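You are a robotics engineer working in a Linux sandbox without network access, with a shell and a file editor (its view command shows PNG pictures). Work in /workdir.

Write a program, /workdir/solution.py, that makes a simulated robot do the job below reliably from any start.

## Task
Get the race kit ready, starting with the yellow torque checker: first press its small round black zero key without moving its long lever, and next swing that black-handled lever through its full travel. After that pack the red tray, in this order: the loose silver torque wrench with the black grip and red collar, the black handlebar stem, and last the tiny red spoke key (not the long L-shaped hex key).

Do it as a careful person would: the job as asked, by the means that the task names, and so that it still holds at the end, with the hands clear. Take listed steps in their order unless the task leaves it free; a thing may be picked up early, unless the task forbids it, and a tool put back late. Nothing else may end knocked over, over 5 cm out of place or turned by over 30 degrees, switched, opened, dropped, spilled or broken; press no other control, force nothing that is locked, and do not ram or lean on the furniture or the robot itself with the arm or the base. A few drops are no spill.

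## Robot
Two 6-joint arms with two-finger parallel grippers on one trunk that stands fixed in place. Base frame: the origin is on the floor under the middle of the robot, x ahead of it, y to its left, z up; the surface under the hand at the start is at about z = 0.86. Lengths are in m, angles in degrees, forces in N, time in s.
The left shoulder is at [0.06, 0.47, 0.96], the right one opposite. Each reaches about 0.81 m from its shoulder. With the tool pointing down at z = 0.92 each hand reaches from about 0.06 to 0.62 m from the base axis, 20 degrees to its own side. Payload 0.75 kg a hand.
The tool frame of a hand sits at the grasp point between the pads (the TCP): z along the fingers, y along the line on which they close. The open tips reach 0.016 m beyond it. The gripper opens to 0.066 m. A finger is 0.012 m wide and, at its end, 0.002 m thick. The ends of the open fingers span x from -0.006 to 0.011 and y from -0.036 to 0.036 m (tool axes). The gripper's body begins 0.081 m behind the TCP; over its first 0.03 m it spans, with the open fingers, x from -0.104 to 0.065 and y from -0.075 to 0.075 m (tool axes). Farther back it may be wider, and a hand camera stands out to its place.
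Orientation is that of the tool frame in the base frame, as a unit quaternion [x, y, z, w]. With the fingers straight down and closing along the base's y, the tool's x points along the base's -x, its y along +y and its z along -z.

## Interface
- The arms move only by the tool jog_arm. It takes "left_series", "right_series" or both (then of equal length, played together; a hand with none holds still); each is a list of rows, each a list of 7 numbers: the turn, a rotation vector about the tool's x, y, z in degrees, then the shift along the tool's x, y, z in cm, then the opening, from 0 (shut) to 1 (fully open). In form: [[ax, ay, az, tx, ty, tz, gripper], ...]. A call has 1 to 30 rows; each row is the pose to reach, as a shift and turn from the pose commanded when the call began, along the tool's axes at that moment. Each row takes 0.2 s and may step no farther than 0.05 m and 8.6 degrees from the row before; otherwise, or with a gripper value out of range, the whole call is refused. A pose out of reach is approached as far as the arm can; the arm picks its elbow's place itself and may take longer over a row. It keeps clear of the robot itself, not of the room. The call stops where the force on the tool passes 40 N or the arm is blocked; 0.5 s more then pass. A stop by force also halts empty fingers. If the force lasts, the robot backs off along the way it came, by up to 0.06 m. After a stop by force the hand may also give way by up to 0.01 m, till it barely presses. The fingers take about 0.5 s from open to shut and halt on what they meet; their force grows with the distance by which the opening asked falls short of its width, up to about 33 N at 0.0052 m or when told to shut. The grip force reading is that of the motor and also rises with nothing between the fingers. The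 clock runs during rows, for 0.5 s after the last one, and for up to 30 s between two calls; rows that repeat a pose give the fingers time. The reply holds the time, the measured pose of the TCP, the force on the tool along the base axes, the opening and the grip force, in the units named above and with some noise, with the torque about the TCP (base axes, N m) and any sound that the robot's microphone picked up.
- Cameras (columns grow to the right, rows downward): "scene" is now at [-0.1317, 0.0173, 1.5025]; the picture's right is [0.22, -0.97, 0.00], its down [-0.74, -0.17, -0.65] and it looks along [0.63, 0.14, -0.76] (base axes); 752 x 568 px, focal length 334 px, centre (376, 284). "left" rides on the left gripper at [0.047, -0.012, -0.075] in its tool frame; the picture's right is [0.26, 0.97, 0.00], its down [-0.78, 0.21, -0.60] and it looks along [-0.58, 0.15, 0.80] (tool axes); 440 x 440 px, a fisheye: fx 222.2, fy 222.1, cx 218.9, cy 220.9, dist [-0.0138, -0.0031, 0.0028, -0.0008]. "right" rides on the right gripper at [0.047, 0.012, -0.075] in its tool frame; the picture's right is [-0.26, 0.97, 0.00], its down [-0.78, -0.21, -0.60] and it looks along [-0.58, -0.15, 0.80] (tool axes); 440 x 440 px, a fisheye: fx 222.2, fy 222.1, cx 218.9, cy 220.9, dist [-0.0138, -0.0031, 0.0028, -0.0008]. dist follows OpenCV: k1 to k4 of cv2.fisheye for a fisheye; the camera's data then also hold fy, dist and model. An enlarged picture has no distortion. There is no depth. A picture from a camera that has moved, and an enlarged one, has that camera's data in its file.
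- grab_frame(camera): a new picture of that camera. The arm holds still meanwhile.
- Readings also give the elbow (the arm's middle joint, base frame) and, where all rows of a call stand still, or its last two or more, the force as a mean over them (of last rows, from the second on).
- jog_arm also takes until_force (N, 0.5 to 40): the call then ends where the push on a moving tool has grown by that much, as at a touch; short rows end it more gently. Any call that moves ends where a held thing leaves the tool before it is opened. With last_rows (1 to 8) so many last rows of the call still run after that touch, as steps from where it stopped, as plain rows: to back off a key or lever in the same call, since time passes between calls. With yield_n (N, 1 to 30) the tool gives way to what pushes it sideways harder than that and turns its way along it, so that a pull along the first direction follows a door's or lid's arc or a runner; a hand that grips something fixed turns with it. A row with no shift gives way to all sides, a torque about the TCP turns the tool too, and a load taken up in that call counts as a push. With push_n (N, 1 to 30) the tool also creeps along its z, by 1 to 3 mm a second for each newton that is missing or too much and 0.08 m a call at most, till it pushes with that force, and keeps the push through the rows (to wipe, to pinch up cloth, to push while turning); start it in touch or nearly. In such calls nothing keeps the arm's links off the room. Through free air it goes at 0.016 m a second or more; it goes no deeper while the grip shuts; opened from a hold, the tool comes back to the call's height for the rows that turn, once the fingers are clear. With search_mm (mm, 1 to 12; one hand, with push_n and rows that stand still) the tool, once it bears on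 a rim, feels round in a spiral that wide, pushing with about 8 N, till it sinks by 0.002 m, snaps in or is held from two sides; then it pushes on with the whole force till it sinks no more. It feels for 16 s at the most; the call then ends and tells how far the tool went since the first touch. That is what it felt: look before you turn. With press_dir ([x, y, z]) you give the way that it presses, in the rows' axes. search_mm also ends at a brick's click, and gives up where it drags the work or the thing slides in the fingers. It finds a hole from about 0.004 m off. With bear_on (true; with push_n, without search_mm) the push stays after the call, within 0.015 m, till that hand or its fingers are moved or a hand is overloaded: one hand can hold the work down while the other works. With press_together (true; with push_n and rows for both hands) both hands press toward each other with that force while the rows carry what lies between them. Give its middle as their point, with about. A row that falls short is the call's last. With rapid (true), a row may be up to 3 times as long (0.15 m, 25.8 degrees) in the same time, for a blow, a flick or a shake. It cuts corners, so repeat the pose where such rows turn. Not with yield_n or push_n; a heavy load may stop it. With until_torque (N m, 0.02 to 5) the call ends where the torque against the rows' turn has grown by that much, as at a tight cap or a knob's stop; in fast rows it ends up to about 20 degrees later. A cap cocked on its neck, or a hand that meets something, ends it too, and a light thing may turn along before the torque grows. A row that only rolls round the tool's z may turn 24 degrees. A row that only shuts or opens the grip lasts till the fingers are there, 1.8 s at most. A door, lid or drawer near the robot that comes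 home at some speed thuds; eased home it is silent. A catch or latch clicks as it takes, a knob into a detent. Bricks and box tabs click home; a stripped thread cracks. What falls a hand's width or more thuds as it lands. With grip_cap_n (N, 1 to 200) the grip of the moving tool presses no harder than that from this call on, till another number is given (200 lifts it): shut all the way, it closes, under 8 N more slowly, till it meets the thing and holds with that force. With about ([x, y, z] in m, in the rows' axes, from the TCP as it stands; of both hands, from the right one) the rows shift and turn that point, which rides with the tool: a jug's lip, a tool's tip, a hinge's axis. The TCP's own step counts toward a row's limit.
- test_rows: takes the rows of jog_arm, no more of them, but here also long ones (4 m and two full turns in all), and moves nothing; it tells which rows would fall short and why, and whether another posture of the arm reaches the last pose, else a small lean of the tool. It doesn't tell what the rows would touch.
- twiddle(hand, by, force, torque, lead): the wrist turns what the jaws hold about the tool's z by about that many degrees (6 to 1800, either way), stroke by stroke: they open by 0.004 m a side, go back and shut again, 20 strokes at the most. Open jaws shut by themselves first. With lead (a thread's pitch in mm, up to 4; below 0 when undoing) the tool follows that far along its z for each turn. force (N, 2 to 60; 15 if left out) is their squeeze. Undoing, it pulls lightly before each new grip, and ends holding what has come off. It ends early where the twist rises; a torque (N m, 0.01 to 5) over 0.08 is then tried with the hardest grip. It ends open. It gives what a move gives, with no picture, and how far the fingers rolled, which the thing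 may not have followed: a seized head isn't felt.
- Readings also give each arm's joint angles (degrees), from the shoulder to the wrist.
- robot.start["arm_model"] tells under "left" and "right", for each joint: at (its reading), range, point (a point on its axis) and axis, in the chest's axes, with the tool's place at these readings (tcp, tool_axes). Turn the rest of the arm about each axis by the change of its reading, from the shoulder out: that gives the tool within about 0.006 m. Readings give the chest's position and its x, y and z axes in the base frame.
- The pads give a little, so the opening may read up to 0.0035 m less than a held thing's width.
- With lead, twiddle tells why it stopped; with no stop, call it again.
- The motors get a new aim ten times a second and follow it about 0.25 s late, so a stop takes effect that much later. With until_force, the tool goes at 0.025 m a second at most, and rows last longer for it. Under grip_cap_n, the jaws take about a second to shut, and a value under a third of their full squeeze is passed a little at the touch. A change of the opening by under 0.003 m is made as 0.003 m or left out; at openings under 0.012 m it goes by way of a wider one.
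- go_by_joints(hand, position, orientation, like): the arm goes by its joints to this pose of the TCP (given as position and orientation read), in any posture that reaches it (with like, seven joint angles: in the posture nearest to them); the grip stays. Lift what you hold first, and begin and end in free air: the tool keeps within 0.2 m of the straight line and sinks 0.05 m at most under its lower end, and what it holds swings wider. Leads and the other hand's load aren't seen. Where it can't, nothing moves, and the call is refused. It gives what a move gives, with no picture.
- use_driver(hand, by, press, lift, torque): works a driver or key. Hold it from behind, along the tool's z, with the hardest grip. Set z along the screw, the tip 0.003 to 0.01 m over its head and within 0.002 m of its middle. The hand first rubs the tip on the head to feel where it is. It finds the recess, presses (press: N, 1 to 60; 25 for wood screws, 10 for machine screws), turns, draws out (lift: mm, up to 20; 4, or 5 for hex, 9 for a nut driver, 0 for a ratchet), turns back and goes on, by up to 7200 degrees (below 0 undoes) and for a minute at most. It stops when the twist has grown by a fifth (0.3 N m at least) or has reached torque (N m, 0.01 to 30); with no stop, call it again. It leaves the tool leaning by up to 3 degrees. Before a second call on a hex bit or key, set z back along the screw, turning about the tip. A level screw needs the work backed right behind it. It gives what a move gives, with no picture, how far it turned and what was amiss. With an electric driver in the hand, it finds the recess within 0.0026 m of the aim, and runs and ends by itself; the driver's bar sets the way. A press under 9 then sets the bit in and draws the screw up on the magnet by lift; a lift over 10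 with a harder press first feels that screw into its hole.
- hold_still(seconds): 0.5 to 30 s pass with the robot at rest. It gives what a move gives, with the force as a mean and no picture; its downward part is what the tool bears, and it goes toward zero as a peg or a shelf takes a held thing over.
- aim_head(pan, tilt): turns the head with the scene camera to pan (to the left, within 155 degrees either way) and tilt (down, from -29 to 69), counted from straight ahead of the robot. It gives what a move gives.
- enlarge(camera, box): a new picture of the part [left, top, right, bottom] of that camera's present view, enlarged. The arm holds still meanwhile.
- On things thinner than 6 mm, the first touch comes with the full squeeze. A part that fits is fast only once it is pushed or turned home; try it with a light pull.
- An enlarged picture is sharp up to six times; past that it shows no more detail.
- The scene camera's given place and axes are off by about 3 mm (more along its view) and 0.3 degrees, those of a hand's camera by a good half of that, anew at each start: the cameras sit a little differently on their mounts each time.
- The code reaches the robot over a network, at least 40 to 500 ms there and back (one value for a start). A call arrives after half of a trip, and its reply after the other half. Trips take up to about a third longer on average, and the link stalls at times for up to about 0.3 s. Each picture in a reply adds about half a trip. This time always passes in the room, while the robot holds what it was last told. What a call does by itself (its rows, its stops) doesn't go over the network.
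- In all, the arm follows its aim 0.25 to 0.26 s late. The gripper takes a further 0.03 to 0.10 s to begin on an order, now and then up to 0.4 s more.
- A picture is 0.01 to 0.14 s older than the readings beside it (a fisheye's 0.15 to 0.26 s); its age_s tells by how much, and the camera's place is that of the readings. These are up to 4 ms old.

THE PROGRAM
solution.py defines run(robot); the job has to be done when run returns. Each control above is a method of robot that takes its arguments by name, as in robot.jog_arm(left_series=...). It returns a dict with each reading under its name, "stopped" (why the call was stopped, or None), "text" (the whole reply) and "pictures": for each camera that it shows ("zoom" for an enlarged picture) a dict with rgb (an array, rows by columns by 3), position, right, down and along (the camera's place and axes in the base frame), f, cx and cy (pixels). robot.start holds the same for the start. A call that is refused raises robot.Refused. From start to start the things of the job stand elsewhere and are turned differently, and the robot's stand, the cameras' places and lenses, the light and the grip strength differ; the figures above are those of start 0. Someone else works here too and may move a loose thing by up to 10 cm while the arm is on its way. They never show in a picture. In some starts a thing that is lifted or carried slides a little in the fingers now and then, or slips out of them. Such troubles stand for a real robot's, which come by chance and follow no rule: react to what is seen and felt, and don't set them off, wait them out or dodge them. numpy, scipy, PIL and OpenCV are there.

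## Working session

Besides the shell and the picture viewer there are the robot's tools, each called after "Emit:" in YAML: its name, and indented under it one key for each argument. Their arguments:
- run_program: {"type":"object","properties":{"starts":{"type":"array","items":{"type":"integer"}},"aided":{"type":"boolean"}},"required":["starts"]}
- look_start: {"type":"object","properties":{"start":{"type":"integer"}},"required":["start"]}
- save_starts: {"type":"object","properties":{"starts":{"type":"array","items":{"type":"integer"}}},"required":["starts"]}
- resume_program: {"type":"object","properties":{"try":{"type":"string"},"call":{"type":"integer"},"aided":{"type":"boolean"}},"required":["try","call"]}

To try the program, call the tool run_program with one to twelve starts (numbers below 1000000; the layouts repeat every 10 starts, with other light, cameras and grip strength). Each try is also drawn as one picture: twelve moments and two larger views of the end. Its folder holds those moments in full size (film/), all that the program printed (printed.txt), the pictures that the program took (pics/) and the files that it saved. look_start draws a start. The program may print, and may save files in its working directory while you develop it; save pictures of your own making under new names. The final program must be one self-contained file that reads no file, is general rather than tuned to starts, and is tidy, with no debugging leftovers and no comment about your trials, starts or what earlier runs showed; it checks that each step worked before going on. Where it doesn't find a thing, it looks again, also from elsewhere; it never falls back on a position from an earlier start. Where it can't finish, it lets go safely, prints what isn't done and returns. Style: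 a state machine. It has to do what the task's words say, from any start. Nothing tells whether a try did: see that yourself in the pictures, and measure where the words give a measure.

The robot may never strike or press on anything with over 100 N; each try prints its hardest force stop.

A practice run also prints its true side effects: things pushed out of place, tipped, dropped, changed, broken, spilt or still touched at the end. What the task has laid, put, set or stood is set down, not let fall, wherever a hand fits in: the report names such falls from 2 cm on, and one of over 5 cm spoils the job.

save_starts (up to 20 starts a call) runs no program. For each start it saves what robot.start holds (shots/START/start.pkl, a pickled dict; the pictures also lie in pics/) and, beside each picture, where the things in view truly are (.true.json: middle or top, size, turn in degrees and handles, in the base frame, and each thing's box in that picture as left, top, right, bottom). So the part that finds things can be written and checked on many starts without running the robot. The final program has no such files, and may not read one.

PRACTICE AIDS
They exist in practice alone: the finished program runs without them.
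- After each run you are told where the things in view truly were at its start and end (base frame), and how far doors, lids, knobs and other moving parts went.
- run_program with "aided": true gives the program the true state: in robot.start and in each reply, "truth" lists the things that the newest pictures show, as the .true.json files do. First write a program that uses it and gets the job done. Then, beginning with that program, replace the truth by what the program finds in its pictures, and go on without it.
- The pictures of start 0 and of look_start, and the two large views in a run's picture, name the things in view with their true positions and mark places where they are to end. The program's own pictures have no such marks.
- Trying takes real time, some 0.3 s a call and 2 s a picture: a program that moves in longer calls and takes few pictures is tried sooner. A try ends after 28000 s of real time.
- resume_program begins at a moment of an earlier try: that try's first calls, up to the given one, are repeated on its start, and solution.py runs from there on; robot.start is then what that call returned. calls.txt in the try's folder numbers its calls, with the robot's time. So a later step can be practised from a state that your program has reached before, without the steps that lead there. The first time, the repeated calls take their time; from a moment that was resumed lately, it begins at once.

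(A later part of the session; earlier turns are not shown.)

```bash
cd /workdir; cat src/50_arm.py; cat src/40_plan.py
```

```text
# ---------------------------------------------------------------- arms

class Calibration:
    """Kalman estimate of what parts an arm's readings from the truth: joint offsets, the place of
    the map and the seat of the hand camera."""

    PRIOR = np.r_[rad([1, 1, 1, 2, 2, 4]), [0.005] * 3, rad([0.4] * 3), 0.0012, 0.0012, 0.0015, rad([0.25] * 3)]
    DRIFT = np.r_[rad([0.3] * 6), [0.002] * 3, [0] * 9]
    SCATTER = np.r_[[0.0007] * 3, rad([0.2] * 3)]

    def __init__(self, linkage):
        self.linkage = linkage
        self.state = np.zeros(18)
        self.covariance = np.diag(self.PRIOR ** 2)
        self.views, self.last_view = 0, np.eye(4)

    def _effects(self, read):
        """How each unknown nudges the pose of the tool, as the hand camera would tell it."""
        _, points, axes = self.linkage.chain(self.linkage.joints(read)[0])
        tcp, tool, none = read[:3, 3], read[:3, :3], np.zeros((3, 3))
        return np.block([[np.cross(axes, tcp - points).T, np.eye(3), np.cross(np.eye(3), tcp - [0.4, 0, BENCH]).T,
                          tool, np.cross(tool.T, -tool @ CAMERA_SEAT).T],
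                         [axes.T, none, np.eye(3), none, tool]])

    def true(self, read):
        return nudged(read, self._effects(read)[:, :12] @ self.state[:12])

    def read(self, true):
        """The reading at which the tool truly has this pose."""
        read = true
        for _ in range(3):
            read = nudged(read, offset(self.true(read), true))
        return read

    def place(self, camera, read, free, grain_map):
        """Learn from a hand camera's picture, and give it its true pose. Tells whether it matched the map."""
        travel, self.last_view = np.linalg.norm(offset(self.last_view, read) * [1, 1, 1, 0.15, 0.15, 0.15]), read
        self.covariance = self.covariance + np.diag(self.DRIFT ** 2) * min(travel / 0.4, 1)
        effects, mount = self._effects(read), inverse(read) @ camera.pose
        expected = effects @ self.covariance @ effects.T + np.diag(self.SCATTER ** 2)
        guess = nudged(read, effects @ self.state)
        camera.pose = guess @ mount
        found = grain_map.locate(camera, guess, free, np.sqrt(np.diag(expected)) * (2.0 if self.views else 1.0))
        matched = False
        if found:
            surprise = offset(guess, found[0])
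            weight = np.linalg.inv(expected + 4 * np.linalg.inv(found[1] + 1e-3 * np.eye(6)))
            matched = surprise @ weight @ surprise < 40
        if matched:
            gain = self.covariance @ effects.T @ weight
            self.state = self.state + gain @ surprise
            self.covariance = self.covariance - gain @ effects @ self.covariance
            self.views += 1
        camera.pose = nudged(read, effects @ self.state) @ mount
        return matched


class Arm:
    """One arm, moved in true poses. Its soft joints sag and stick, so commands lead the wanted pose:
    by what the arm now trails, by its droop there, and by each joint's dead band in the way that it is to turn."""

    DROOP = np.array([0, 0, 0.045, 0, 0, 0])
    DEAD_BAND = rad([0.18, 0.9, 0.35, 0, 0, 0])
    MOST_LEAD = np.r_[[0.008] * 3, rad([6] * 3)]

    def __init__(self, robot, hand):
        self.robot, self.hand, self.reply = robot, hand, robot.start
        self.linkage = Linkage(robot.start["arm_model"][hand], np.array(robot.start["chest position"]))
        self.calibration = Calibration(self.linkage)
        self.side = 1 if hand == "left" else -1
        self.command, self.slack, self.free_lead = self.read, np.zeros(6), np.zeros(6)
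        self.opening, self.load, self.stopped = 1.0, 0.0, False

    @property
    def read(self):
        axes = Rotation.from_quat(self.reply[self.hand + "_orientation"]).as_matrix()
        return frame(self.reply[self.hand + "_position"], axes)

    @property
    def pose(self):
        return self.calibration.true(self.read)

    @property
    def gap(self):
        return self.reply[self.hand + "_finger_gap"]

    @property
    def force(self):
        return np.array(self.reply[self.hand + "_ft_force"])

    @property
    def lead(self):
        """How far the command runs ahead of the arm, apart from droop and dead bands."""
        return offset(self.read, self._turned(self.command, -self.slack)) - self._droop(self.read)

    @property
    def silhouette(self):
        """The links and the hand as shapes with their poses."""
        shoulder, elbow, wrist = 1000 * self.linkage.chain(self.linkage.joints(self.read)[0])[1][1:4]
        links = Shape("arm", [rod(ANY, shoulder, elbow, 55), rod(ANY, elbow, wrist, 42)])
        return [(links, np.eye(4)), (Gripper(self.gap), self.pose)]

    def _droop(self, read):
        return self.DROOP * (1 + self.load) * np.sum((read[:2, 3] - self.linkage.shoulder[:2]) ** 2)

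    def _turned(self, pose, turns):
        return self.linkage.chain(self.linkage.joints(pose)[0] + turns)[0]

    def _play(self, commands):
        """Run through commanded poses. Tells whether the last one was reached without a stop."""
        commands = self.linkage.within_reach(np.array(commands))
        for first in range(0, len(commands), 30):
            part = commands[first:first + 30]
            rows = [[*np.degrees(rotvec(step[:3, :3])), *(100 * step[:3, 3]), self.opening]
                    for step in inverse(self.command) @ part]
            self.reply = self.robot.jog_arm(**{self.hand + "_series": np.round(rows, 4).tolist()})
            for turn in np.diff(self.linkage.joints(np.array([self.command, *part]))[0], axis=0):
                self.slack = np.clip(self.slack + turn, -self.DEAD_BAND, self.DEAD_BAND)
            self.command = part[-1]
            lag = offset(self.read, self.command)
            self.stopped = bool(self.reply["stopped"] or any("out of reach" in key for key in self.reply)
                                or np.linalg.norm(lag[:3]) > 0.08 or np.linalg.norm(lag[3:]) > rad(12))
            if self.stopped:
                self.command, self.slack = self.read, np.zeros(6)
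                return False
        return True

    def follow(self, path, relax=False):
        """Run through true poses. With relax, or after a stop, the lead goes back to what it was in free air."""
        lead, slack, angles, commands = self.lead, self.slack, self.linkage.joints(self.read)[0], []
        for pose in path:
            read = self.calibration.read(pose)
            before, angles = angles, self.linkage.joints(read)[0]
            slack = np.clip(slack + 6 * (angles - before), -self.DEAD_BAND, self.DEAD_BAND)
            lead = (lead + self.free_lead) / 2 if relax or self.stopped else lead
            command = self._turned(self.linkage.within_reach(nudged(read, lead + self._droop(read))), slack)
            commands += straight(commands[-1] if commands else self.command, command, 0.047, rad(8.2))
        return self._play(commands)

    def move(self, goal, relax=False):
        """Go straight to a pose."""
        return self.follow(straight(self.pose, goal, 0.012, rad(4)), relax)

    def rise(self, level):
        """Go straight up until the hand is at least this high."""
        for _ in range(5):
            if self.pose[2, 3] > level - 0.008 and not self.stopped:
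                return
            self.move(shifted(self.pose, max(level - self.pose[2, 3], 0.005) * UP))
        raise Trouble(f"the {self.hand} hand does not come up")

    def descend(self, goal, way=UP, wary=0.006):
        """Come down a way to a pose in steps, short ones within wary of it, until something holds
        the hand up. Returns the height left."""
        height, stalls = self.pose[2, 3] - goal[2, 3], -1
        for _ in range(40):
            if height < 0.0015 or stalls >= 2:
                break
            step = min(height, 0.003 if stalls > 0 else np.clip(height - wary, 0.003, 0.010))
            before, light = height, self.force[2]
            self.move(shifted(goal, (height - step) * way / way[2]))
            height = self.pose[2, 3] - goal[2, 3]
            stalls = stalls + 1 + (self.force[2] - light > 7) if before - height < 0.4 * step else 0
        return height

    def ease(self):
        """Stop pushing on whatever the hand touches."""
        eased = nudged(self.read, self.free_lead + self._droop(self.read))
        self._play(straight(self.command, eased))
        self.slack = np.zeros(6)

    def grip(self, gap):
        self.opening = float(np.clip(gap / FULL_GAP, 0, 1))
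        return self._play([self.command] * 4)

    def look(self, grain_map):
        """What the hand camera sees past the fingers, from its true pose. The hand has to be in free air."""
        self.reply = self.robot.hold_still(seconds=0.5)
        if not self.stopped:
            self.free_lead = np.clip(self.lead, -self.MOST_LEAD, self.MOST_LEAD)
        camera = Camera(self.robot.grab_frame(camera=self.hand)["pictures"][self.hand])
        free = Gripper(self.gap).leaves_free(camera, self.read)
        self.calibration.place(camera, self.read, free, grain_map)
        return Sight([camera], free)


# ---------------------------------------------------------------- planning

HOVER = 0.075
TIP_GAP = 0.0025
BEHIND_CHECKER = Shape("back of the bench", [box(ANY, (105, -100, 0), (300, 600, 40)), box(ANY, (165, -100, 0), (300, 600, 200))])
FAR_CORNERS = Shape("far corners", [box(ANY, (470, 450, 80), (800, 700, 300)), box(ANY, (470, -700, 80), (800, -450, 300))])


class Item(NamedTuple):
    """How a thing is handled."""

    shape: Shape
    holds: tuple      # where along it the pads may take it, best first
    height: float     # how high above its floor they take it
    core: tuple       # half the sides of the piece that comes between them
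    flat: bool        # whether that piece has flat sides, which turn to meet the pads
    sides: tuple      # headings of the hand that are square to it, in degrees
    skews: tuple      # turns of the hand away from these
    roll: float       # the most that the hand may lean across it
    openings: tuple   # jaw openings for taking it
    release: float    # jaw opening for leaving it
    bite: tuple       # how far the tips should reach past its middle, and how far they must
    depths: tuple     # limits to that reach; less of it takes less room at the sides
    spare: tuple      # reach to keep in hand when taking and leaving it, or joint friction trips the force stop
    weight: float     # how much it adds to the arm's droop

    @property
    def width(self):
        return 2 * self.core[1]


ITEMS = [
    Item(WRENCH, holds=(-0.002, 0.007, -0.009, 0.016, -0.031), height=0.0125, core=(0.008, 0.0075, 0.0), flat=False,
         sides=(0, 180), skews=(0,), roll=20, openings=(0.046, 0.034), release=0.034, bite=(0.008, 0.004), depths=(FINGER_TIP,),
         spare=(0.066, 0.036), weight=0.65),
    Item(STEM, holds=(0.004, -0.004, -0.012, 0.012, 0.019), height=0.020, core=(0.008, 0.016, 0.016), flat=True,
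         sides=(0, 180), skews=(0, 8, -8), roll=36, openings=(0.064, 0.057, 0.050, 0.044), release=0.048,
         bite=(0.009, -0.004), depths=(FINGER_TIP, 0.003, -0.003), spare=(0.026, 0.026), weight=0.15),
    Item(SPOKE_KEY, holds=(0.0,), height=0.009, core=(0.019, 0.014, 0.006), flat=True,
         sides=(0, 90, 180, 270), skews=(0, 9, -9, 18, -18, 26, -26), roll=6, openings=(0.062, 0.052), release=0.052,
         bite=(0.005, 0.001), depths=(FINGER_TIP,), spare=(0.024, 0.024), weight=0.0),
]


def cells_of(points):
    cells = np.round((points[..., :2] - GRID_ORIGIN) / CELL).astype(int)
    return np.clip(cells[..., 0], 0, GRID_SIZE[0] - 1), np.clip(cells[..., 1], 0, GRID_SIZE[1] - 1)


def over_tray(tray, points, margin=0.0):
    local = (points - tray[:3, 3]) @ tray[:3, :3]
    return (np.abs(local[..., :2]) < TRAY.parts[0].half[:2] - margin).all(-1)


def floor_heights(grain_map, tray, points):
    """The height of the bench, cloth or tray floor under points."""
    heights = BENCH + 0.003 * grain_map.cloth[cells_of(points)]
    return heights if tray is None else np.where(over_tray(tray, points), BENCH + TRAY_FLOOR, heights)


def lies_flat(pose):
    return pose[2, 3] < BENCH + 0.012


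def settled(shape, pose, things, grain_map):
    """How a thing comes to rest where it is seen: flat on its floor, or leaning on other things."""
    reach = shape.corners[:, 0].max() - 0.012
    tilts = rad(np.arange(-36, 37) if reach > 0.03 else np.zeros(1))
    poses = lying(*pose[:2, 3], heading(pose), 0) @ frame([0, 0, 0], about(1, tilts))
    keel = apply(poses, np.outer(np.arange(-reach, reach, 0.002), [1, 0, 0]))
    ground = floor_heights(grain_map, dict(things).get(TRAY), keel)
    for other, place in things:
        for part in other.parts:
            low, high = apply(place, part.corners)[:, 2].min(), apply(place, part.corners)[:, 2].max()
            inside = np.concatenate([keel[..., :2], np.full_like(keel[..., 2:], (low + high) / 2)], -1)
            under = (part.distance(apply(inverse(place), inside)) < 0) & (low < BENCH + 0.03)
            ground = np.where(under, np.maximum(ground, high), ground)
    poses[:, 2, 3] = (ground - keel[..., 2]).max(-1)
    best = np.argmin(poses[:, 2, 3] + 0.01 * np.abs(tilts))
    return poses[best] if poses[best, 2, 3] > BENCH + 0.006 else lying(*pose[:2, 3], heading(pose), ground.mean())


class Space:
    """How much room there is around the known things, what lies underneath, and where the bench is bare."""

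    STEP = 0.0025
    FAR = 0.045
    CORNER = np.r_[GRID_ORIGIN, BENCH]

    def __init__(self, things, grain_map, eye):
        self.tray = dict(things).get(TRAY)
        self.room = np.full(np.round(np.r_[np.array(GRID_SIZE) * CELL, 0.17] / self.STEP).astype(int), self.FAR, np.float16)
        kept_clear = [(FAR_CORNERS, lying(0, 0, 0))] + [(BEHIND_CHECKER, pose) for shape, pose in things if shape is CHECKER_AT_REST]
        for shape, pose in things + kept_clear:
            for part in shape.parts[shape is TRAY:]:
                self._carve(part, pose)
        self.grain_map, self.eye = grain_map, eye

    def _carve(self, part, pose):
        corners = (apply(pose, part.corners) - self.CORNER) / self.STEP
        low = np.clip(corners.min(0) - self.FAR / self.STEP, 0, self.room.shape).astype(int)
        high = np.clip(corners.max(0) + self.FAR / self.STEP + 1, 0, self.room.shape).astype(int)
        block = tuple(slice(a, b) for a, b in zip(low, high))
        points = np.moveaxis(np.mgrid[block], 0, -1) * self.STEP + self.CORNER
        self.room[block] = np.minimum(self.room[block], part.distance((points - pose[:3, 3]) @ pose[:3, :3]))

    def clearance(self, points):
        cells = np.clip(((points - self.CORNER) / self.STEP + 0.5).astype(np.int32), 0, np.array(self.room.shape) - 1)
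        return self.room[cells[..., 0], cells[..., 1], cells[..., 2]].astype(float)

    def floor(self, points):
        return floor_heights(self.grain_map, self.tray, points)

    def swept(self, poses, outline, ways):
< truncated lines 303-311 >
...n shape.parts:
                rays = apply(pose, part.corners) - self.eye
                flat = self.eye + rays * (BENCH - self.eye[2]) / rays[:, 2:]
                hull = cv2.convexHull(np.stack(cells_of(flat)[::-1], -1).astype(np.int32))
                cv2.fillConvexPoly(bare, hull, 1)
                cv2.polylines(bare, [hull], True, 1, 14)
        bare = cv2.morphologyEx(bare, cv2.MORPH_CLOSE, square(9))
        bare[self.grain_map.points[..., 0] < self.grain_map.front + 0.03] = 0
        return cv2.distanceTransform(bare, cv2.DIST_L2, 3) * CELL


def shortfall(value, wanted, scale, least):
    """The cost of having less of something than wanted; infinite below the least that will do."""
    return np.where(value < least, np.inf, (np.maximum(wanted - value, 0) / scale) ** 2)


def stretch_cost(spare, wanted):
    return shortfall(spare, wanted + 0.035, 0.03, 0.008) + shortfall(spare, wanted, 0.005, 0)


def tightness_cost(clearance):
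    return shortfall(clearance, 0.013, 0.005, 0.0012) + shortfall(clearance, 0.006, 0.0015, 0)


def combinations(*choices):
    return [grid.ravel() for grid in np.meshgrid(*(np.array(list(c), float) for c in choices), indexing="ij")]


def grasps(item, pose, arm, space):
    """The ways for one arm to take a thing: tool poses, grips (tool poses in the frame of the thing
    once it is held), ways in and out, jaw openings and costs."""
    variants = (item.skews, np.linspace(-1, 1, 19) * item.roll, item.openings, item.depths)
    side, pitch, hold, skew, roll, opening, depth = combinations(item.sides, range(-44, 45, 4), item.holds, *variants)
    turned = pointing_down(rad(side + skew), rad(pitch), rad(roll))
    axes = pose[:3, :3] @ turned
    point = apply(pose, np.stack(np.broadcast_arrays(hold, 0, item.height), -1))
    floor = np.max([space.floor(point + share * axes[..., 1] * opening[:, None]) for share in (0.5, 0, -0.5)], 0)
    dip = 0.007 * np.abs(axes[:, 2, 0]) + (opening / 2 + 0.002) * np.abs(axes[:, 2, 1])
    bite = np.minimum((np.minimum(point[:, 2] - floor, item.height) - dip - TIP_GAP) / -axes[:, 2, 2], depth)

    def around(middle, tool_axes):
        return frame(middle - FINGER_MIDDLE * tool_axes[..., 0] + (bite - FINGER_TIP)[:, None] * tool_axes[..., 2], tool_axes)

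    tools = around(point, axes)
    grips = around(apply(inverse(pose), point), pointing_down(rad(side), rad(pitch)) if item.flat else turned)
    ways_in = HOVER * axes[..., 2] / axes[:, 2:, 2]
    cost = ((pitch / 28) ** 2 + 0.2 * (pitch < 0) + 2 * (roll / item.roll) ** 2 + 2 * (skew / max(*item.skews, 1)) ** 2
            + ((hold - item.holds[0]) / 0.014) ** 2 + shortfall(bite, item.bite[0], 0.003, item.bite[1])
            + shortfall(opening / 2 - np.abs(turned[..., 1]) @ item.core, 0.013, 0.004, 0.003)
            + stretch_cost(arm.linkage.spare(tools), item.spare[0])
            + shortfall(arm.linkage.spare(shifted(tools, ways_in)), 0, 1, 0.008))
    for gap in item.openings:
        some, hand = np.isfinite(cost) & (opening == gap), Gripper(gap)
        if some.any():
            body = apply(tools[some], hand.body)
            cost[some] += tightness_cost(np.min([space.swept(tools[some], hand.outline, ways_in[some]),
                                                 item.shape.distance(apply(inverse(pose), body)).min(-1) - 0.004,
                                                 body[..., 2].min(-1) - BENCH - 0.008], 0))
    per_grip = np.arange(len(cost)).reshape(-1, np.prod([len(each) for each in variants]))
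    best = np.take_along_axis(per_grip, np.argsort(cost[per_grip])[:, :6], 1).ravel()
    best = best[np.isfinite(cost[best])]
    tools, ways_in, along = tools[best], ways_in[best], pose[:3, 0]
    ways_out = np.array([HOVER * UP + 0 * ways_in, HOVER * UP + np.outer(ways_in @ along, along),
                         (HOVER * UP + ways_in) / 2, ways_in])
    leaving = np.array([0.3 * k + stretch_cost(arm.linkage.spare(shifted(tools, ways)) + 0.004, item.spare[0]) / 2
                        + tightness_cost(np.minimum(space.swept(tools, Gripper(item.width).outline, ways),
                                                    space.swept(pose, item.shape.outline, ways) + 0.003) + 0.006)
                        for k, ways in enumerate(ways_out)]).reshape(len(ways_out), -1)
    return SimpleNamespace(tools=tools, grips=grips[best], openings=opening[best], costs=cost[best] + leaving.min(0),
                           ways_in=ways_in, ways_out=ways_out[leaving.argmin(0), np.arange(len(best))])


def tray_spots(item, origin, space):
    """Poses of a thing on the tray's floor and their costs. With things still to come, the corner that
    the far arm can reach is left free. What has fallen into the tray is laid anew, clear of where it fell."""
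    turns = (0, 3, -3, 180, 183, 177) if item.shape is WRENCH else range(0, 360, 15)
    step = 0.008 if item.shape is WRENCH else 0.016
    x, y, yaw = combinations(np.arange(-8, 9) * step, np.arange(-11, 12) * step, turns)
    poses = space.tray @ lying(x, y, rad(yaw), TRAY_FLOOR)
    poses = poses[over_tray(space.tray, apply(poses, item.shape.outline), 0.006).all(-1)]
    room = space.swept(poses, item.shape.outline, HOVER * UP)
    cost = shortfall(room, 0.024, 0.007, 0.004) + shortfall(np.linalg.norm(poses[:, :2, 3] - origin[:2, 3], axis=1), 0.05, 0.005, 0)
    if item is not ITEMS[-1]:
        distance = np.linalg.norm(poses[:, :2, 3] - [0.06, -0.47 * np.sign(space.tray[1, 3])], axis=1)
        cost += (distance.max() - distance) / 0.08
    return poses[np.isfinite(cost)], cost[np.isfinite(cost)]


def bench_spots(item, pose, space, taker):
    """Poses on the bare bench where a thing can be left for the other arm, and their costs."""
    x, y, yaw = combinations(np.arange(0.22, 0.56, 0.015), np.arange(-0.24, 0.25, 0.015), range(0, 360, 15))
    poses = lying(x, y, rad(yaw))
    points = apply(poses, item.shape.outline)
    room = space.elbow_room([(item.shape, pose)])[cells_of(points)].min(-1)
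    keep = room > 0.004
    poses, points, room = poses[keep], points[keep], room[keep]
    floors = space.floor(points)
    poses[:, 2, 3] = floors.mean(-1)
    from_edge = poses[:, 0, 3] - space.grain_map.front
    cost = shortfall(room, 0.02, 0.012, 0) + 0.5 * (floors.mean(-1) > BENCH + 0.001) + shortfall(from_edge, 0.16, 0.05, 0)
    if item.shape is SPOKE_KEY:
        cost += 2 * (np.ptp(floors, axis=-1) > 0)
    yaw, pitch = combinations(item.sides, range(0, 43, 7))
    tools = poses[:, None] @ frame([0, 0, item.height + 0.008], pointing_down(rad(yaw), rad(pitch)))
    onward = (pitch / 28) ** 2 + stretch_cost(taker.linkage.spare(tools) - 0.01, item.spare[0])
    chosen = tools[np.arange(len(poses)), onward.argmin(1)]
    cost += onward.min(1) + tightness_cost(space.swept(chosen, Gripper(item.openings[0]).outline, HOVER * UP))
    return poses[np.isfinite(cost)], cost[np.isfinite(cost)]


def best_setting(item, arm, starts, grips, grip_costs, spots, spot_costs, space):
    """The cheapest pairing of a grip (tool pose in the thing's frame, taken at a tool pose among starts)
    with a spot: cost and both indices."""
    linkage, best = arm.linkage, (np.inf, 0, 0)
    if not len(grips) or not len(spots):
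        return best
    wrists = apply(spots, grips[:, :3, 3] - linkage.hand * grips[:, :3, 2]) + HOVER * UP - linkage.shoulder
    bound = (spot_costs[:, None] + grip_costs
             + stretch_cost(linkage.upper + linkage.fore - np.linalg.norm(wrists, axis=-1), item.spare[1])).ravel()
    order = np.argsort(bound)[:min(np.isfinite(bound).sum(), 12000)]
    outline = Gripper(item.release).outline
    for batch in np.array_split(order, max(len(order) // 400, 1)):
        if not len(batch) or bound[batch[0]] >= best[0]:
            break
        spot_index, grip_index = np.divmod(batch, len(grips))
        tools = spots[spot_index] @ grips[grip_index]
        usable = (tools[:, 2, 2] < -0.6) & (linkage.spare(tools) > 0) & (linkage.spare(shifted(tools, HOVER * UP)) > 0)
        twist = linkage.joints(tools)[0][:, 5] - linkage.joints(starts[grip_index])[0][:, 5]
        cost = (np.where(usable, bound[batch], np.inf) + 0.1 * twist ** 2
                + tightness_cost(space.swept(tools, outline, HOVER * UP) - 0.003))
        k = cost.argmin()
        best = min(best, (cost[k], grip_index[k], spot_index[k]))
    return best


def likeness(poses, others):
    """For each pose, how closely it repeats any of the others: 1 for each that is the same."""
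    apart = np.linalg.norm(poses[:, None, :3] - np.reshape(others, (-1, 4, 4))[:, :3], axis=2) @ [2.0, 2.0, 0.0, 30.0]
    return np.exp(-apart).sum(1)


def plan_move(item, pose, arms, space, failed, relay_cost=3.0):
    """The cheapest way to bring a thing to the tray, or to a spot from where the other arm can.
    Tool poses like those that have failed cost extra."""
    in_tray, plans = tray_spots(item, pose, space), []
    options = {arm: grasps(item, pose, arm, space) for arm in arms}

    def consider(arm, spots, extra, relay):
        each = options[arm]
        costs = each.costs + 4 * likeness(each.tools, failed)
        cost, grip, place = best_setting(item, arm, each.tools, each.grips, costs, *spots, space)
        if np.isfinite(cost):
            plans.append(SimpleNamespace(
                cost=cost + extra, arm=arm, relay=relay, tool=each.tools[grip], grip=each.grips[grip],
                way_in=each.ways_in[grip], way_out=each.ways_out[grip], opening=each.openings[grip],
                origin=pose, spots=spots, goal=spots[0][place], put=None, blocked=[], inspections=0))

    if len(in_tray[0]):
        for arm in arms:
            consider(arm, in_tray, 0.0, False)
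        taker = max(arms, key=lambda arm: arm.side * space.tray[1, 3])
        giver = next(arm for arm in arms if arm is not taker)
        if min([plan.cost for plan in plans], default=np.inf) > relay_cost + in_tray[1].min():
            consider(giver, bench_spots(item, pose, space, taker), relay_cost + in_tray[1].min(), True)
    return min(plans, key=lambda plan: plan.cost, default=None)


def plan_goal(item, plan, held, space):
    """Where to set a thing down, given how it now sits in the hand, and the tool's pose there. It keeps to the
    planned spot unless that has become worse. A thing that has swivelled in the fingers may be left
    to swivel back as it meets its floor."""
    spots, costs = plan.spots if plan.relay else tray_spots(item, plan.origin, space)
    costs = costs - 2 * likeness(spots, [plan.goal]) + 12 * likeness(spots, plan.blocked)
    swivels = np.linspace(0, 1, 5) * rotvec((held @ plan.grip)[:3, :3])[1]
    pads = frame([FINGER_MIDDLE, 0, FINGER_TIP - item.bite[0]])
    grips = inverse(pads @ frame([0, 0, 0], about(1, -swivels)) @ inverse(pads) @ held)
    starts = np.array([plan.arm.pose] * len(grips))
    cost, grip, place = best_setting(item, plan.arm, starts, grips, (swivels / rad(10)) ** 2, spots, costs, space)
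    if not np.isfinite(cost):
        raise Trouble(f"there is no place for the {item.shape.name} as it is held")
    goal, put = spots[place], spots[place] @ grips[grip]
    return goal, shifted(put, max(goal[2, 3] - apply(put, Gripper(item.width).outline)[:, 2].min(), 0) * UP)


def plan_shove(item, pose, arms, space):
    """For a thing that no hand can get round: the arm, and the tool poses between which its shut
    fingers push the thing to where it is easiest to take."""
    yaw, pitch, roll = combinations(range(0, 360, 15), range(0, 45, 6), range(-24, 25, 8))
    axes, hand, choices = pointing_down(rad(yaw), rad(pitch), rad(roll)), Gripper(0).outline, []
    for side, distance in zip(*combinations(item.sides, (0.05, 0.08, 0.11))):
        way = about(2, heading(pose) + rad(side))[:, 0]
        goal, push = shifted(pose, distance * way), (distance + 0.012) * way
        tip = spot(pose, item.height * UP) - (item.shape.radius + 0.022) * way
        starts = frame(tip - axes @ [FINGER_MIDDLE, 0, FINGER_TIP], axes)
        ends = shifted(starts, push)
        room = np.min([space.swept(starts, hand, push), space.swept(starts, hand, HOVER * UP), space.swept(ends, hand, HOVER * UP),
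                       item.shape.distance(apply(inverse(pose) @ starts, hand)).min(-1)], 0)
        spares = [np.min([arm.linkage.spare(shifted(tools, rise * UP)) for tools in (starts, ends) for rise in (0, HOVER)], 0)
                  for arm in arms]
        costs = tightness_cost(room) + (pitch / 28) ** 2 + (roll / 20) ** 2 + stretch_cost(np.array(spares), 0.026)
        in_the_clear = space.swept(pose, item.shape.outline, distance * way) > min(space.swept(pose, item.shape.outline, 0 * way), 0) - 0.008
        if np.isfinite(costs.min()) and in_the_clear and goal[0, 3] > space.grain_map.front + 0.08:
            which, best = np.unravel_index(costs.argmin(), costs.shape)
            taking = min(grasps(item, goal, arm, space).costs.min(initial=100.0) for arm in arms)
            choices.append((costs.min() + taking, arms[which], starts[best], ends[best]))
    if not choices:
        raise Trouble(f"no hand can get at the {item.shape.name} where it lies")
    return min(choices, key=lambda choice: choice[0])[1:]


def route(linkage, start, end, outline, space, least_rise):
    """The lowest arc between two tool poses on which an outline keeps clear, even where the arm sags."""
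    choices = []
    for rise in least_rise + np.array([0.0, 0.015, 0.03, 0.045, 0.06, 0.08, 0.11]):
        path = linkage.arc(start, end, rise)
        points = apply(path[::2], outline)
        away = np.minimum(*(np.linalg.norm(points - points[k], axis=-1).max(-1) for k in (0, -1)))
        points[..., 2] -= np.minimum(away / 3, 0.015)[:, None]
        room = np.minimum(space.clearance(points), points[..., 2] - BENCH - 0.03).min(-1)
        lack = np.max(np.minimum(0.016, min(room[0], room[-1]) - 0.003 + away / 4) - room)
        choices.append((max(lack, 0), rise, path))
        if lack <= 0:
            break
    return min(choices, key=lambda choice: choice[:2])[2]


def facing(arm, x, y, z, pitch, turn=0.0):
    """Tool poses that head away from an arm's shoulder, then turned about the upright."""
    shoulder = arm.linkage.shoulder
    axes = pointing_down(np.arctan2(y - shoulder[1], x - shoulder[0]) + turn, pitch)
    return frame(np.stack(np.broadcast_arrays(x, y, z), -1), axes)


def vantage_points(arm, grain_map):
    """Poses, well apart, from which the hand camera sees much of the bench's grain."""
    x, y = combinations(np.arange(0.26, 0.35, 0.02), arm.side * np.arange(-0.06, 0.43, 0.02))
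    worth = cv2.blur(grain_map.trust, (200, 200))[cells_of(np.stack([x, y], -1))]
    for turn in rad(arm.side * np.array([35, 0, -50, 20, -20, 50])):
        poses = facing(arm, x, y, BENCH + 0.17, rad(18), turn)
        best = np.where(arm.linkage.spare(poses) > 0.04, worth, -1).argmax()
        worth = worth * (1 - 0.7 * np.exp(-np.hypot(x - x[best], y - y[best]) / 0.15))
        yield poses[best]
```

```bash
cd /workdir; cat dev/devtools.py; cat dev/build.sh; cat dev/s.sh; cat dev/droptest.py; grep -n "" runs/018_start82/log.txt | sed -n 1,400p | awk -F'#' '{print}' | grep -E "#(2[6-9][0-9]|3[0-2][0-9])" | cut -c1-230 | head -80
```

```text
import pickle, sys, time, traceback
np.set_printoptions(suppress=True,linewidth=250,precision=1)
LOG=[]
import re
def note(*a): LOG.append(re.sub(r' +',' ',' '.join(str(x) for x in a)).replace('[ ','[').replace(' ]',']').replace('/follow','').replace('torque ',''))
class Rec:
    """dev only: records every call"""
    def __init__(s,robot): s.robot=robot; s.start=robot.start; s.Refused=robot.Refused; s.log=[]; s.tag=None; s.truth={}; s.clock=0
    def __getattr__(s,n):
        def f(**k):
            r=getattr(s.robot,n)(**k); s.log.append((n,s.tag,k,r,None)); s.clock=r.get('clock',s.clock)
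            for t in r.get('truth',[]): s.truth[t['name']]=t
            return r
        return f
    def save(s):
        for n,t,k,r,_ in s.log:
            for p in r.get('pictures',{}).values():
                if not isinstance(p['rgb'],bytes): p['rgb']=cv2.imencode('.webp',p['rgb'],[cv2.IMWRITE_WEBP_QUALITY,101])[1].tobytes() if 0 else None
        pickle.dump((s.start,s.log),open('log.pkl','wb')); open('log.txt','w').write('\n'.join(LOG)+'\n')
REC=None
def where(d=2):
    f=sys._getframe(d); out=[]
    while f and f.f_code.co_name not in('run',):
        if not f.f_code.co_name.startswith(('<','_w')): out.append(f.f_code.co_name)
        f=f.f_back
    return '/'.join(out[::-1])
def _wrap_play(orig):
    def _wplay(a,commands,**o):
        goal=commands[-1]; p0=a.pose; ok=orig(a,commands,**o); r=a.reply; l=offset(goal,a.read); p=a.pose
        now={n.split()[-1]:t['now'] for n,t in ((t['name'],t) for t in r.get('truth',[])) if t.get('now')}
        note('#%d t%.0f'%(len(REC.log),r['clock']),where(),a.hand[0],'n%d'%len(commands),'pos',p[:3,3]*1e3,'lag',l[:3]*1e3,'F',a.force,'gap %.1f'%(a.gap*1e3),'spare %.0f'%(a.linkage.joints(a.read)[1]*1e3),'' if ok else 'STOP '+str(r['stopped'] or [k for k in r if 'reach' in k])[:110],r.get('heard',''),now or '')
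        return ok
    return _wplay
Arm._play=_wrap_play(Arm._play)
def _wrap_follow(orig):
    def _wfollow(a,path,relax=False):
        ok=orig(a,path,relax); e=offset(path[-1],a.pose); note(LOG.pop().replace(' lag ',' err %s lag '%(e[:3]*1e3))); return ok
    return _wfollow
Arm.follow=_wrap_follow(Arm.follow)
def _wrap_place(orig):
    def _wplace(c,camera,read,free,gm):
        b=c.true(read); ok=orig(c,camera,read,free,gm); d=offset(b,c.true(read))
        note('#%d   look'%len(REC.log),'matched' if ok else 'NO MATCH','shift',d[:3]*1e3,np.degrees(d[3:])); return ok
    return _wplace
Calibration.place=_wrap_place(Calibration.place)
NAMES={'torque wrench':'torque wrench','stem':'stem','spoke key':'spoke key','red tray':'red race tray'}
def tell(kind,shape,before,res):
    p,q,v=res; t=REC.truth.get(NAMES.get(shape.name)); s=''
    if t: s='truth err %s yaw %s tilt %s'%((spot(p,shape.middle)-t['centre'])*1e3,t.get('yaw'),t.get('tilt'))
    d='' if before is None else 'moved %s %s'%(offset(before,p)[:3]*1e3,np.degrees(offset(before,p)[3:]))
    note('#%d   %s'%(len(REC.log),kind),shape.name,p[:3,3]*1e3,'yaw %.1f tilt %.1f q%.2f v%.2f'%(np.degrees(heading(p)),np.degrees(np.arccos(min(p[2,2],1))),q,v),d,s)
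_fit,_find=fit,find
def fit(shape,pose,*a,**k):
    r=_fit(shape,pose,*a,**k)
    if QUIET is not None: QUIET.append(r)
    elif REC and 'find' not in where(): tell('fit',shape,pose,r)
    return r
def find(shape,*a,**k):
    return _find(shape,*a,**k)
def _wrap_locate(orig):
    def _wlocate(j,shape,*a):
        global QUIET
        QUIET=[]; ok=orig(j,shape,*a); q,QUIET=QUIET,None
        if ok:
            p=j.places[shape]; m=[r for r in q if np.allclose(r.pose[:3,3],p[:3,3])]; tell('found',shape,None,(p,*(m[-1][1:] if m else (0,0))))
        else: note('#%d   NOT FOUND'%len(REC.log),shape.name,'best %.2f'%max(r.merit() for r in q))
        return ok
    return _wlocate
Job.locate=_wrap_locate(Job.locate); QUIET=None
_find_slit=find_slit
def find_slit(*a,**k):
    r=_find_slit(*a,**k)
    if QUIET is not None: QUIET.append(r)
    if REC: tell('slit',SPOKE_KEY,None,r)
    return r
_plan_goal=plan_goal
def plan_goal(item,plan,held,sp):
    g,put=_plan_goal(item,plan,held,sp); t=REC and REC.truth.get(NAMES[item.shape.name])
    note('#%d   goal'%len(REC.log),None if g is None else ((g[:2,3]*1e3).round(),'%.0f'%np.degrees(heading(g))),'held',held[:3,3]*1e3,'true in hand',t and spot(inverse(plan.arm.pose),t['centre'])*1e3,'swivel left %.1f'%np.degrees(np.linalg.norm(offset(g,put@held)[3:]))); return g,put
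_plan_move=plan_move
def plan_move(item,pose,arms,sp,*a,**k):
    pl=_plan_move(item,pose,arms,sp,*a,**k)
    if pl is None: note('NO PLAN'); return pl
    a=pl.arm; t=pl.tool; put=pl.goal@pl.grip
    note('#%d PLAN'%len(REC.log) if REC else '',item.shape.name,a.hand,'relay' if pl.relay else 'tray','cost %.1f'%pl.cost,'tilt%.0f roll%.0f'%(np.degrees(np.arccos(min(1,-t[2,2]))),np.degrees(np.arcsin(t[2,1]))),'open %.0f'%(pl.opening*1e3),'spare %.0f/%.0f -> %.0f/%.0f'%tuple(1e3*a.linkage.spare(x) for x in(t,shifted(t,pl.way_out),put,shifted(put,HOVER*UP))),'room %.0f'%(1e3*sp.swept(t,Gripper(pl.opening).outline,pl.way_in)),'goal',(pl.goal[:2,3]*1e3).round(),'%.0f'%np.degrees(heading(pl.goal)),'tcp',(pl.grip[:3,3]*1e3).round())
    return pl
_print=print
def print(*a,**k):
    if REC: note('PRINT',*a)
    _print(*a,**k)
def overlay(cam,things,rgb=None,sc=1):
    im=cv2.resize(cam.rgb if rgb is None else rgb,None,fx=sc,fy=sc,interpolation=cv2.INTER_CUBIC)
    for shape,pose in things:
        for part in shape.parts:
            P=apply(pose,part.corners); r=P-cam.eye; f=(r[:,:2]/-np.minimum(r[:,2:],-.005)).astype(np.float32); h=cv2.convexHull(f,returnPoints=False)[:,0]
            Q=np.vstack([np.linspace(P[a],P[b],8) for a,b in zip(h,np.roll(h,-1))])
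            if ((Q-cam.eye)@cam.pose[:3,2]).min()<=0 and cam.fisheye is None: continue
            cv2.polylines(im,[np.round(((np.clip(cam.project(Q),-5000,5000)+.5)*sc-.5)*16).astype(np.int32)],True,(0,255,0),1,cv2.LINE_AA,4)
    return im
def savergb(f,im): cv2.imwrite(f,np.ascontiguousarray(im[...,::-1]))
_run=run
def run(robot):
    global REC
    REC=Rec(robot); t0=time.process_time()
    try: _run(REC)
    except Exception: note(traceback.format_exc()); print(traceback.format_exc()[-600:])
    finally: note('cpu %.0f'%(time.process_time()-t0)); REC.save()
#!/bin/bash
cd /workdir
if [ "$1" = final ]; then cat src/*.py > solution.py; else cat src/*.py dev/devtools.py > solution.py; fi
python3 -c "import solution" && wc -l solution.py
#!/bin/sh
# short summary of runs
for r in /workdir/runs/$1*; do echo "== $(basename $r)"; grep -h "PLAN\|PRINT\|STOP\|NO MATCH\|NOT FOUND\|Traceback" $r/log.txt | sed 's/ pos .*gap/ gap/;s/ goal .*//;s/{.*//;s/stopped in //;s/the force on the tool passed its limit at//;s/(the readings.*//;s/; the commanded.*//' | cut -c1-130 | head -${2:-30}; done


# dev only: lets each thing go once at a random point of its carry, to exercise the recovery
DROPPED=set(); RNG=None
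def _wrap_carry(orig):
    def _wcarry(j):
        global RNG
        RNG=RNG or np.random.default_rng(int(j.robot.start['pictures']['scene']['rgb'][::7,::7].sum()))
        plan,arm,name=j.plan,j.plan.arm,j.item.shape.name
        if name in DROPPED or (plan.relay and RNG.random()>.2): return orig(j)
        DROPPED.add(name); follow=arm.follow; share=RNG.uniform(.3,1.05)
        def _wcut(path,relax=False):
            del arm.follow
            follow(path[:max(1,int(len(path)*share))],relax); arm.load=0; arm.grip(FULL_GAP); arm.grip(0)
            note('PRINT TEST DROP',name,'share %.2f'%share); return False
        arm.follow=_wcut
        return orig(j)
    return _wcarry
Job.carry=_wrap_carry(Job.carry)
276:#260 t350 grasp/move l n6 pos [568.9 61.8 968.5] err [2.4 0.2 1.] lag [2.7 0. -20.4] F [27.1 -17.7 0.1] gap 31.9 spare 23 
277:#262 look matched shift [-0.1 0.2 0.3] [0. 0. 0.]
278:#263 fit red tray [412.5 205.1 860.] yaw -1.1 tilt 0.0 q0.96 v0.95 moved [0. 0.2 0.] [0. 0. -0.3] truth err [1.5 2.1 0.] yaw -1.0 tilt 0
279:#263 fit stem [549.9 47.7 927.6] yaw -10.4 tilt 23.3 q0.78 v0.98 moved [-0.1 1.5 3.4] [-0.6 -2.8 1.2] truth err [0.5 0.8 2.] yaw -9.0 tilt 17
280:#263 goal (array([460., 188.]), '-1') held [-29.3 -0. 37.3] true in hand [-25.7 0.1 19.8] swivel left 0.0
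281:#264 t356 carry/go l n6 pos [502.2 131.3 1054.6] err [4.6 -16.1 -0.9] lag [7.6 -16.3 -15.] F [-8.8 4.8 -4.4] gap 0.0 spare 63 STOP stopped in row 6 (left hand): the held thing left the tool; the commanded pose is now the measu
282:#265 t358 carry/go/grip l n4 pos [502.1 131. 1054.9] lag [-0.1 -0.3 0.3] F [-7.7 5.6 -5.1] gap 65.9 spare 63 
283:#266 t360 carry/go/grip l n4 pos [502.7 131.5 1054.9] lag [0.5 0.2 0.3] F [-0.7 0.1 -0.2] gap 0.0 spare 63 
286:#268 t368 survey/park/go l n32 pos [218.7 502.3 1111.] err [-1.3 2.3 -9.] lag [2. 2.1 -2.6] F [8.1 0.4 5.8] gap 0.0 spare 229 
287:#269 t368 survey/park/go/rise/move l n1 pos [219.7 503.2 1117.] err [0.9 0.9 -3.] lag [-3.3 1.7 -4.3] F [-5.6 -1. -9.6] gap 0.0 spare 222 
288:#272 found checker [589.1 -40.5 860.] yaw -0.5 tilt 0.0 q0.79 v1.00 
289:#272 found red tray [412.5 205.4 860.] yaw -0.7 tilt 0.0 q0.92 v1.00 truth err [1.5 2.4 0.] yaw -1.0 tilt 0
290:#272 found wrench [413.4 251.9 864.] yaw 2.3 tilt 0.0 q0.72 v0.95 truth err [3.4 2.9 -3.5] yaw 2.0 tilt 0
291:#272 found stem [537.1 76.1 860.] yaw -178.7 tilt 0.0 q0.92 v0.95 truth err [6.4 3.2 -1.] yaw 3.0 tilt 90
292:#272 slit spoke key [518.2 -169. 860.] yaw 126.0 tilt 0.0 q0.94 v1.00 truth err [0.2 0. 0.] yaw -57.0 tilt 0
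293:#272 found spoke key [518.9 -169. 860.] yaw 126.0 tilt 0.0 q1.00 v1.00 truth err [0.9 -0. 0.] yaw -57.0 tilt 0
294:#272 PLAN stem left tray cost 7.7 tilt21 roll-8 open 64 spare 48/46 -> 159/133 room 7 goal [460. 189.] 179 tcp [6. 0. 30.]
295:#273 t378 approach/grip l n4 pos [220.2 503.6 1118.5] lag [-2.8 2.1 -2.8] F [1.3 -1.9 0.9] gap 63.8 spare 220 
296:#274 t384 approach/go l n20 pos [501.2 89.5 970.9] err [-2.5 2.2 5.8] lag [-2.3 3.9 5.3] F [-12.4 13.7 -2.2] gap 63.8 spare 62 
297:#276 look matched shift [-0.6 0.7 0.5] [-0. -0. 0.]
298:#276 fit stem [536.6 73.3 860.] yaw -177.9 tilt 0.0 q0.91 v0.99 moved [-0.6 -2.8 0.] [0. 0. 0.8] truth err [5.8 0.4 -1.] yaw 3.0 tilt 90
299:#277 t386 grasp/descend/move l n1 pos [505.2 82.9 962.4] err [0.8 -1. 0.7] lag [-0.8 2.3 6.2] F [-14.6 16.3 -4.4] gap 63.8 spare 57 
300:#278 t387 grasp/descend/move l n1 pos [508.6 83.3 952.7] err [0.8 0.6 0.2] lag [-2.1 -0.3 7.] F [-16.9 15.5 -4.3] gap 63.8 spare 56 
301:#279 t388 grasp/descend/move l n1 pos [511.1 82.1 941.9] err [-0.3 0.6 -0.7] lag [-0.6 -1.4 9.9] F [2. -2.7 4.6] gap 63.8 spare 57 
302:#280 t388 grasp/descend/move l n1 pos [515.4 80.4 933.] err [-0.1 0.4 1.1] lag [-2.6 0.8 6.3] F [-14.4 12.5 -1.1] gap 63.8 spare 57 
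303:#281 t389 grasp/descend/move l n1 pos [517. 79.5 927.3] err [0. 0. -0.3] lag [-2.6 0.8 6.] F [-12. 11.8 0.3] gap 63.8 spare 56 
304:#283 look NO MATCH shift [0. 0. 0.] [0. 0. 0.]
305:#283 fit stem [539.1 73.9 860.] yaw -178.3 tilt 0.0 q0.82 v0.97 moved [2. -2.2 0.] [0. 0. 0.4] truth err [8.3 1. -1.] yaw 3.0 tilt 90
306:#284 t391 grasp/descend/move l n1 pos [523.4 78.8 917.7] err [-0. 0.1 0.4] lag [-2.2 0.5 6.2] F [-15.8 13.8 -0.2] gap 63.8 spare 54 
307:#285 t392 grasp/descend/move l n1 pos [526.9 77.5 907.9] err [-0. 0. 0.2] lag [-2.2 0.4 6.2] F [-14.5 13.8 0.] gap 63.8 spare 53 
308:#286 t393 grasp/descend/move l n1 pos [530.9 76.5 897.6] err [0.3 0.3 -0.2] lag [-1.7 0.7 5.8] F [-15.5 13.2 0.2] gap 63.8 spare 52 
309:#287 t394 grasp/descend/move l n1 pos [533. 74.7 896.4] err [1.2 -1.1 1.8] lag [0.5 0.8 7.6] F [-15.7 15.5 -0.9] gap 63.8 spare 50 
310:#288 t394 grasp/descend/move l n1 pos [531.9 75.3 892.5] err [-0.4 -0.3 -0.9] lag [3.6 -0.3 11.2] F [-5.6 5.8 2.] gap 63.8 spare 51 
311:#289 t395 grasp/descend/move l n1 pos [532.7 74.8 891.1] err [-0.8 -0.3 1.] lag [-0. 0.7 7.7] F [-16.3 14.8 1.2] gap 63.8 spare 51 
312:#290 t396 grasp/ease l n1 pos [533.1 74.9 895.7] lag [0. 1.5 -4.6] F [-9. 9.5 -3.3] gap 63.8 spare 49 
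313:#291 t402 grasp/grip l n4 pos [533.2 75. 896.1] lag [0.1 1.6 -4.2] F [-0.4 -0.4 -1.2] gap 41.0 spare 48 
314:#292 t404 grasp/move l n7 pos [506.1 72.6 957.1] err [0.2 -1.9 -8.] lag [0.6 1.4 -30.2] F [7.7 -7.4 -11.] gap 39.6 spare 46 
315:#293 t405 grasp/rise/move l n1 pos [505.3 72.7 965.1] err [-0.9 0.1 -0.] lag [-0.2 1.4 -30.2] F [2.5 -1.8 -13.4] gap 39.6 spare 43 
316:#295 look NO MATCH shift [0. 0. 0.] [0. 0. 0.]
317:#296 fit red tray [399.8 207.3 860.] yaw 4.9 tilt 0.0 q0.78 v0.93 moved [-12.7 1.9 0.] [0. 0. 5.7] truth err [15.8 14.3 -35.] yaw 0.0 tilt 13
318:#296 fit stem [509. 67.9 927.3] yaw -177.5 tilt 11.8 q0.82 v1.00 moved [-1.9 -0.4 -2.9] [0.2 -10.4 1.3] truth err [3.9 4.3 -4.9] yaw 3.0 tilt 82
319:#296 goal (array([449., 196.]), '-175') held [9.6 0. 38.1] true in hand [7.4 -4.8 13.1] swivel left 0.0
320:#297 t411 carry/go l n12 pos [453. 197. 979.6] err [0.9 1.2 1.5] lag [0.9 -1.7 -14.8] F [16.6 -13.6 -3.8] gap 40.3 spare 111 
321:#299 look NO MATCH shift [0. 0. 0.] [0. 0. 0.]
322:#300 fit red tray [351.1 328.7 860.] yaw 7.7 tilt 0.0 q0.51 v0.92 moved [-48.6 121.4 0.] [0. 0. 2.8] truth err [23.1 13.7 -37.] yaw 3.0 tilt 20
323:#300 fit stem [458.1 197.4 937.4] yaw -174.5 tilt 15.1 q0.82 v1.00 moved [8.3 0.8 -2.9] [1.4 -15. 0.1] truth err [5.1 5.2 -7.] yaw 6.0 tilt 85
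324:#300 goal (array([462., 349.]), '-170') held [1.9 0. 42.3] true in hand [6.9 -4.7 14.5] swivel left 0.0
325:#301 t416 carry/go l n7 pos [471.3 347.2 980.9] err [3.5 -2.9 -0.] lag [5. -3.6 -10.8] F [19.5 -5. -5.6] gap 40.8 spare 119 
326:#303 look NO MATCH shift [0. 0. 0.] [0. 0. 0.]
327:#304 fit red tray [369.7 496.5 860.] yaw 9.0 tilt 0.0 q0.46 v0.87 moved [-42.2 140.2 0.] [0. 0. -1.1] truth err [38.7 40.5 -60.] yaw 6.0 tilt 9
328:#304 fit stem [466.6 345.8 946.8] yaw -170.5 tilt 6.1 q0.82 v1.00 moved [1.1 0.3 7.9] [0.9 -5.5 0.1] truth err [2.7 5.1 0.8] yaw 9.0 tilt 83
329:#304 goal (array([376., 479.]), '26') held [1.5 0. 34.4] true in hand [7.5 -4.6 15.8] swivel left 0.0
330:#305 t425 carry/go l n29 pos [361.7 477.5 966.] err [-7.2 2.1 -6.4] lag [-1.8 -0.6 -11.6] F [16.6 -1.4 -4.3] gap 41.0 spare 276 
331:#307 look matched shift [0.7 1.3 -1.2] [0.1 0. -0.1]
332:#308 fit red tray [578.5 436. 860.] yaw 18.4 tilt 0.0 q0.80 v0.96 moved [161.5 -83.7 0.] [0. 0. 7.2] truth err [55.5 26. -52.] yaw -157.0 tilt 7
333:#308 fit stem [366. 481.2 935.1] yaw 26.2 tilt 9.7 q0.75 v1.00 moved [-2.6 -1.3 3.9] [-3.7 7.6 0.1] truth err [5. 0.9 4.1] yaw -154.0 tilt 83
334:#308 goal (array([548., 375.]), '33') held [-0.8 0. 30.] true in hand [-0.8 -1.3 13.9] swivel left 0.0
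335:#309 t431 carry/go l n9 pos [526.3 376.6 962.2] err [-14.1 6.4 -5.4] lag [-19.4 9.1 -16.6] F [18. -7.3 1.] gap 51.1 spare 135 STOP stopped in row 9 (left hand): the force on the tool passed its limit at 40 N (the readings are 
336:#310 t432 carry/go/rise/move l n2 pos [527.5 375.3 985.1] err [1.2 -1.3 10.3] lag [-2.8 -0.3 -11.] F [2.1 -1.6 -11.7] gap 7.4 spare 127 
337:#311 t433 carry/go l n3 pos [536.3 369. 987.4] err [-4. -1.2 19.9] lag [-7. -2.9 14.8] F [-8. -1.6 7.3] gap 7.4 spare 124 {'plunger': 0.0011}
339:#312 t437 survey/park/go l n26 pos [447.2 409. 1049.1] err [227.2 -91. -70.9] lag [225.9 -91.6 -76.1] F [-6.4 3.7 -3.6] gap 0.0 spare 163 STOP stopped in row 9 (left hand): the held thing left the tool; the commanded pose is n
340:#313 t437 survey/park/go/rise/move l n1 pos [449.8 408.8 1058.7] err [2.5 -0.2 4.6] lag [0. 0.3 -5.7] F [-2.2 1.5 -7.2] gap 0.0 spare 157 
341:#314 t442 survey/park/go l n19 pos [223.3 499.4 1125.7] err [3.3 -0.6 5.7] lag [2.5 0. -0.] F [7.8 -1.1 6.3] gap 0.0 spare 215 
342:#317 found checker [589.2 -40.7 860.] yaw -0.5 tilt 0.0 q0.79 v1.00 
343:#317 found red tray [668.2 433.9 860.] yaw 54.6 tilt 0.0 q0.70 v0.78 truth err [65.2 9.9 -31.] yaw -107.0 tilt 12
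344:#317 NOT FOUND wrench best 0.28
345:#317 found stem [489. 442.6 860.] yaw -165.9 tilt 0.0 q0.67 v0.92 truth err [1.2 2.9 0.] yaw -167.0 tilt 180
346:#317 slit spoke key [518.2 -169. 860.] yaw 126.0 tilt 0.0 q0.94 v1.00 truth err [0.2 0. 0.] yaw -57.0 tilt 0
347:#317 found spoke key [518.9 -169. 860.] yaw 126.0 tilt 0.0 q1.00 v1.00 truth err [0.9 -0. 0.] yaw -57.0 tilt 0
348:#318 t459 search/go r n11 pos [300.9 -302. 1024.1] err [0.9 -2. -5.9] lag [-0.3 -2.8 5.] F [0.9 -0.1 7.3] gap 34.3 spare 289 
349:#320 look matched shift [-2.2 -1.3 -1.1] [0. -0. -0.1]
350:#320 NOT FOUND wrench best 0.38
351:#321 t467 search/go r n8 pos [461.3 -219.3 1033.] err [1.3 0.7 3.] lag [-2.9 -1.5 -0.3] F [-12.8 -8.4 -6.5] gap 34.3 spare 139 
352:#323 look matched shift [0.5 -0.2 -0.8] [0. 0. -0.]
353:#323 NOT FOUND wrench best 0.00
354:#324 t474 search/go r n7 pos [517.7 -77.6 1035.5] err [-0.7 0.8 5.5] lag [0.1 -2.7 0.9] F [-20.5 -18.6 -10.1] gap 34.3 spare 26 
355:#326 look matched shift [0.3 -0.1 -0.6] [0. 0. -0.]
356:#326 NOT FOUND wrench best 0.36
357:#327 t483 search/go r n8 pos [338.3 -50.4 1026.8] err [-1.7 -0.4 -3.2] lag [1.6 1.2 -12.2] F [10.8 16.8 4.3] gap 34.3 spare 116 
358:#329 look matched shift [-0.2 -0.6 0.4] [-0. 0. 0.]
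```

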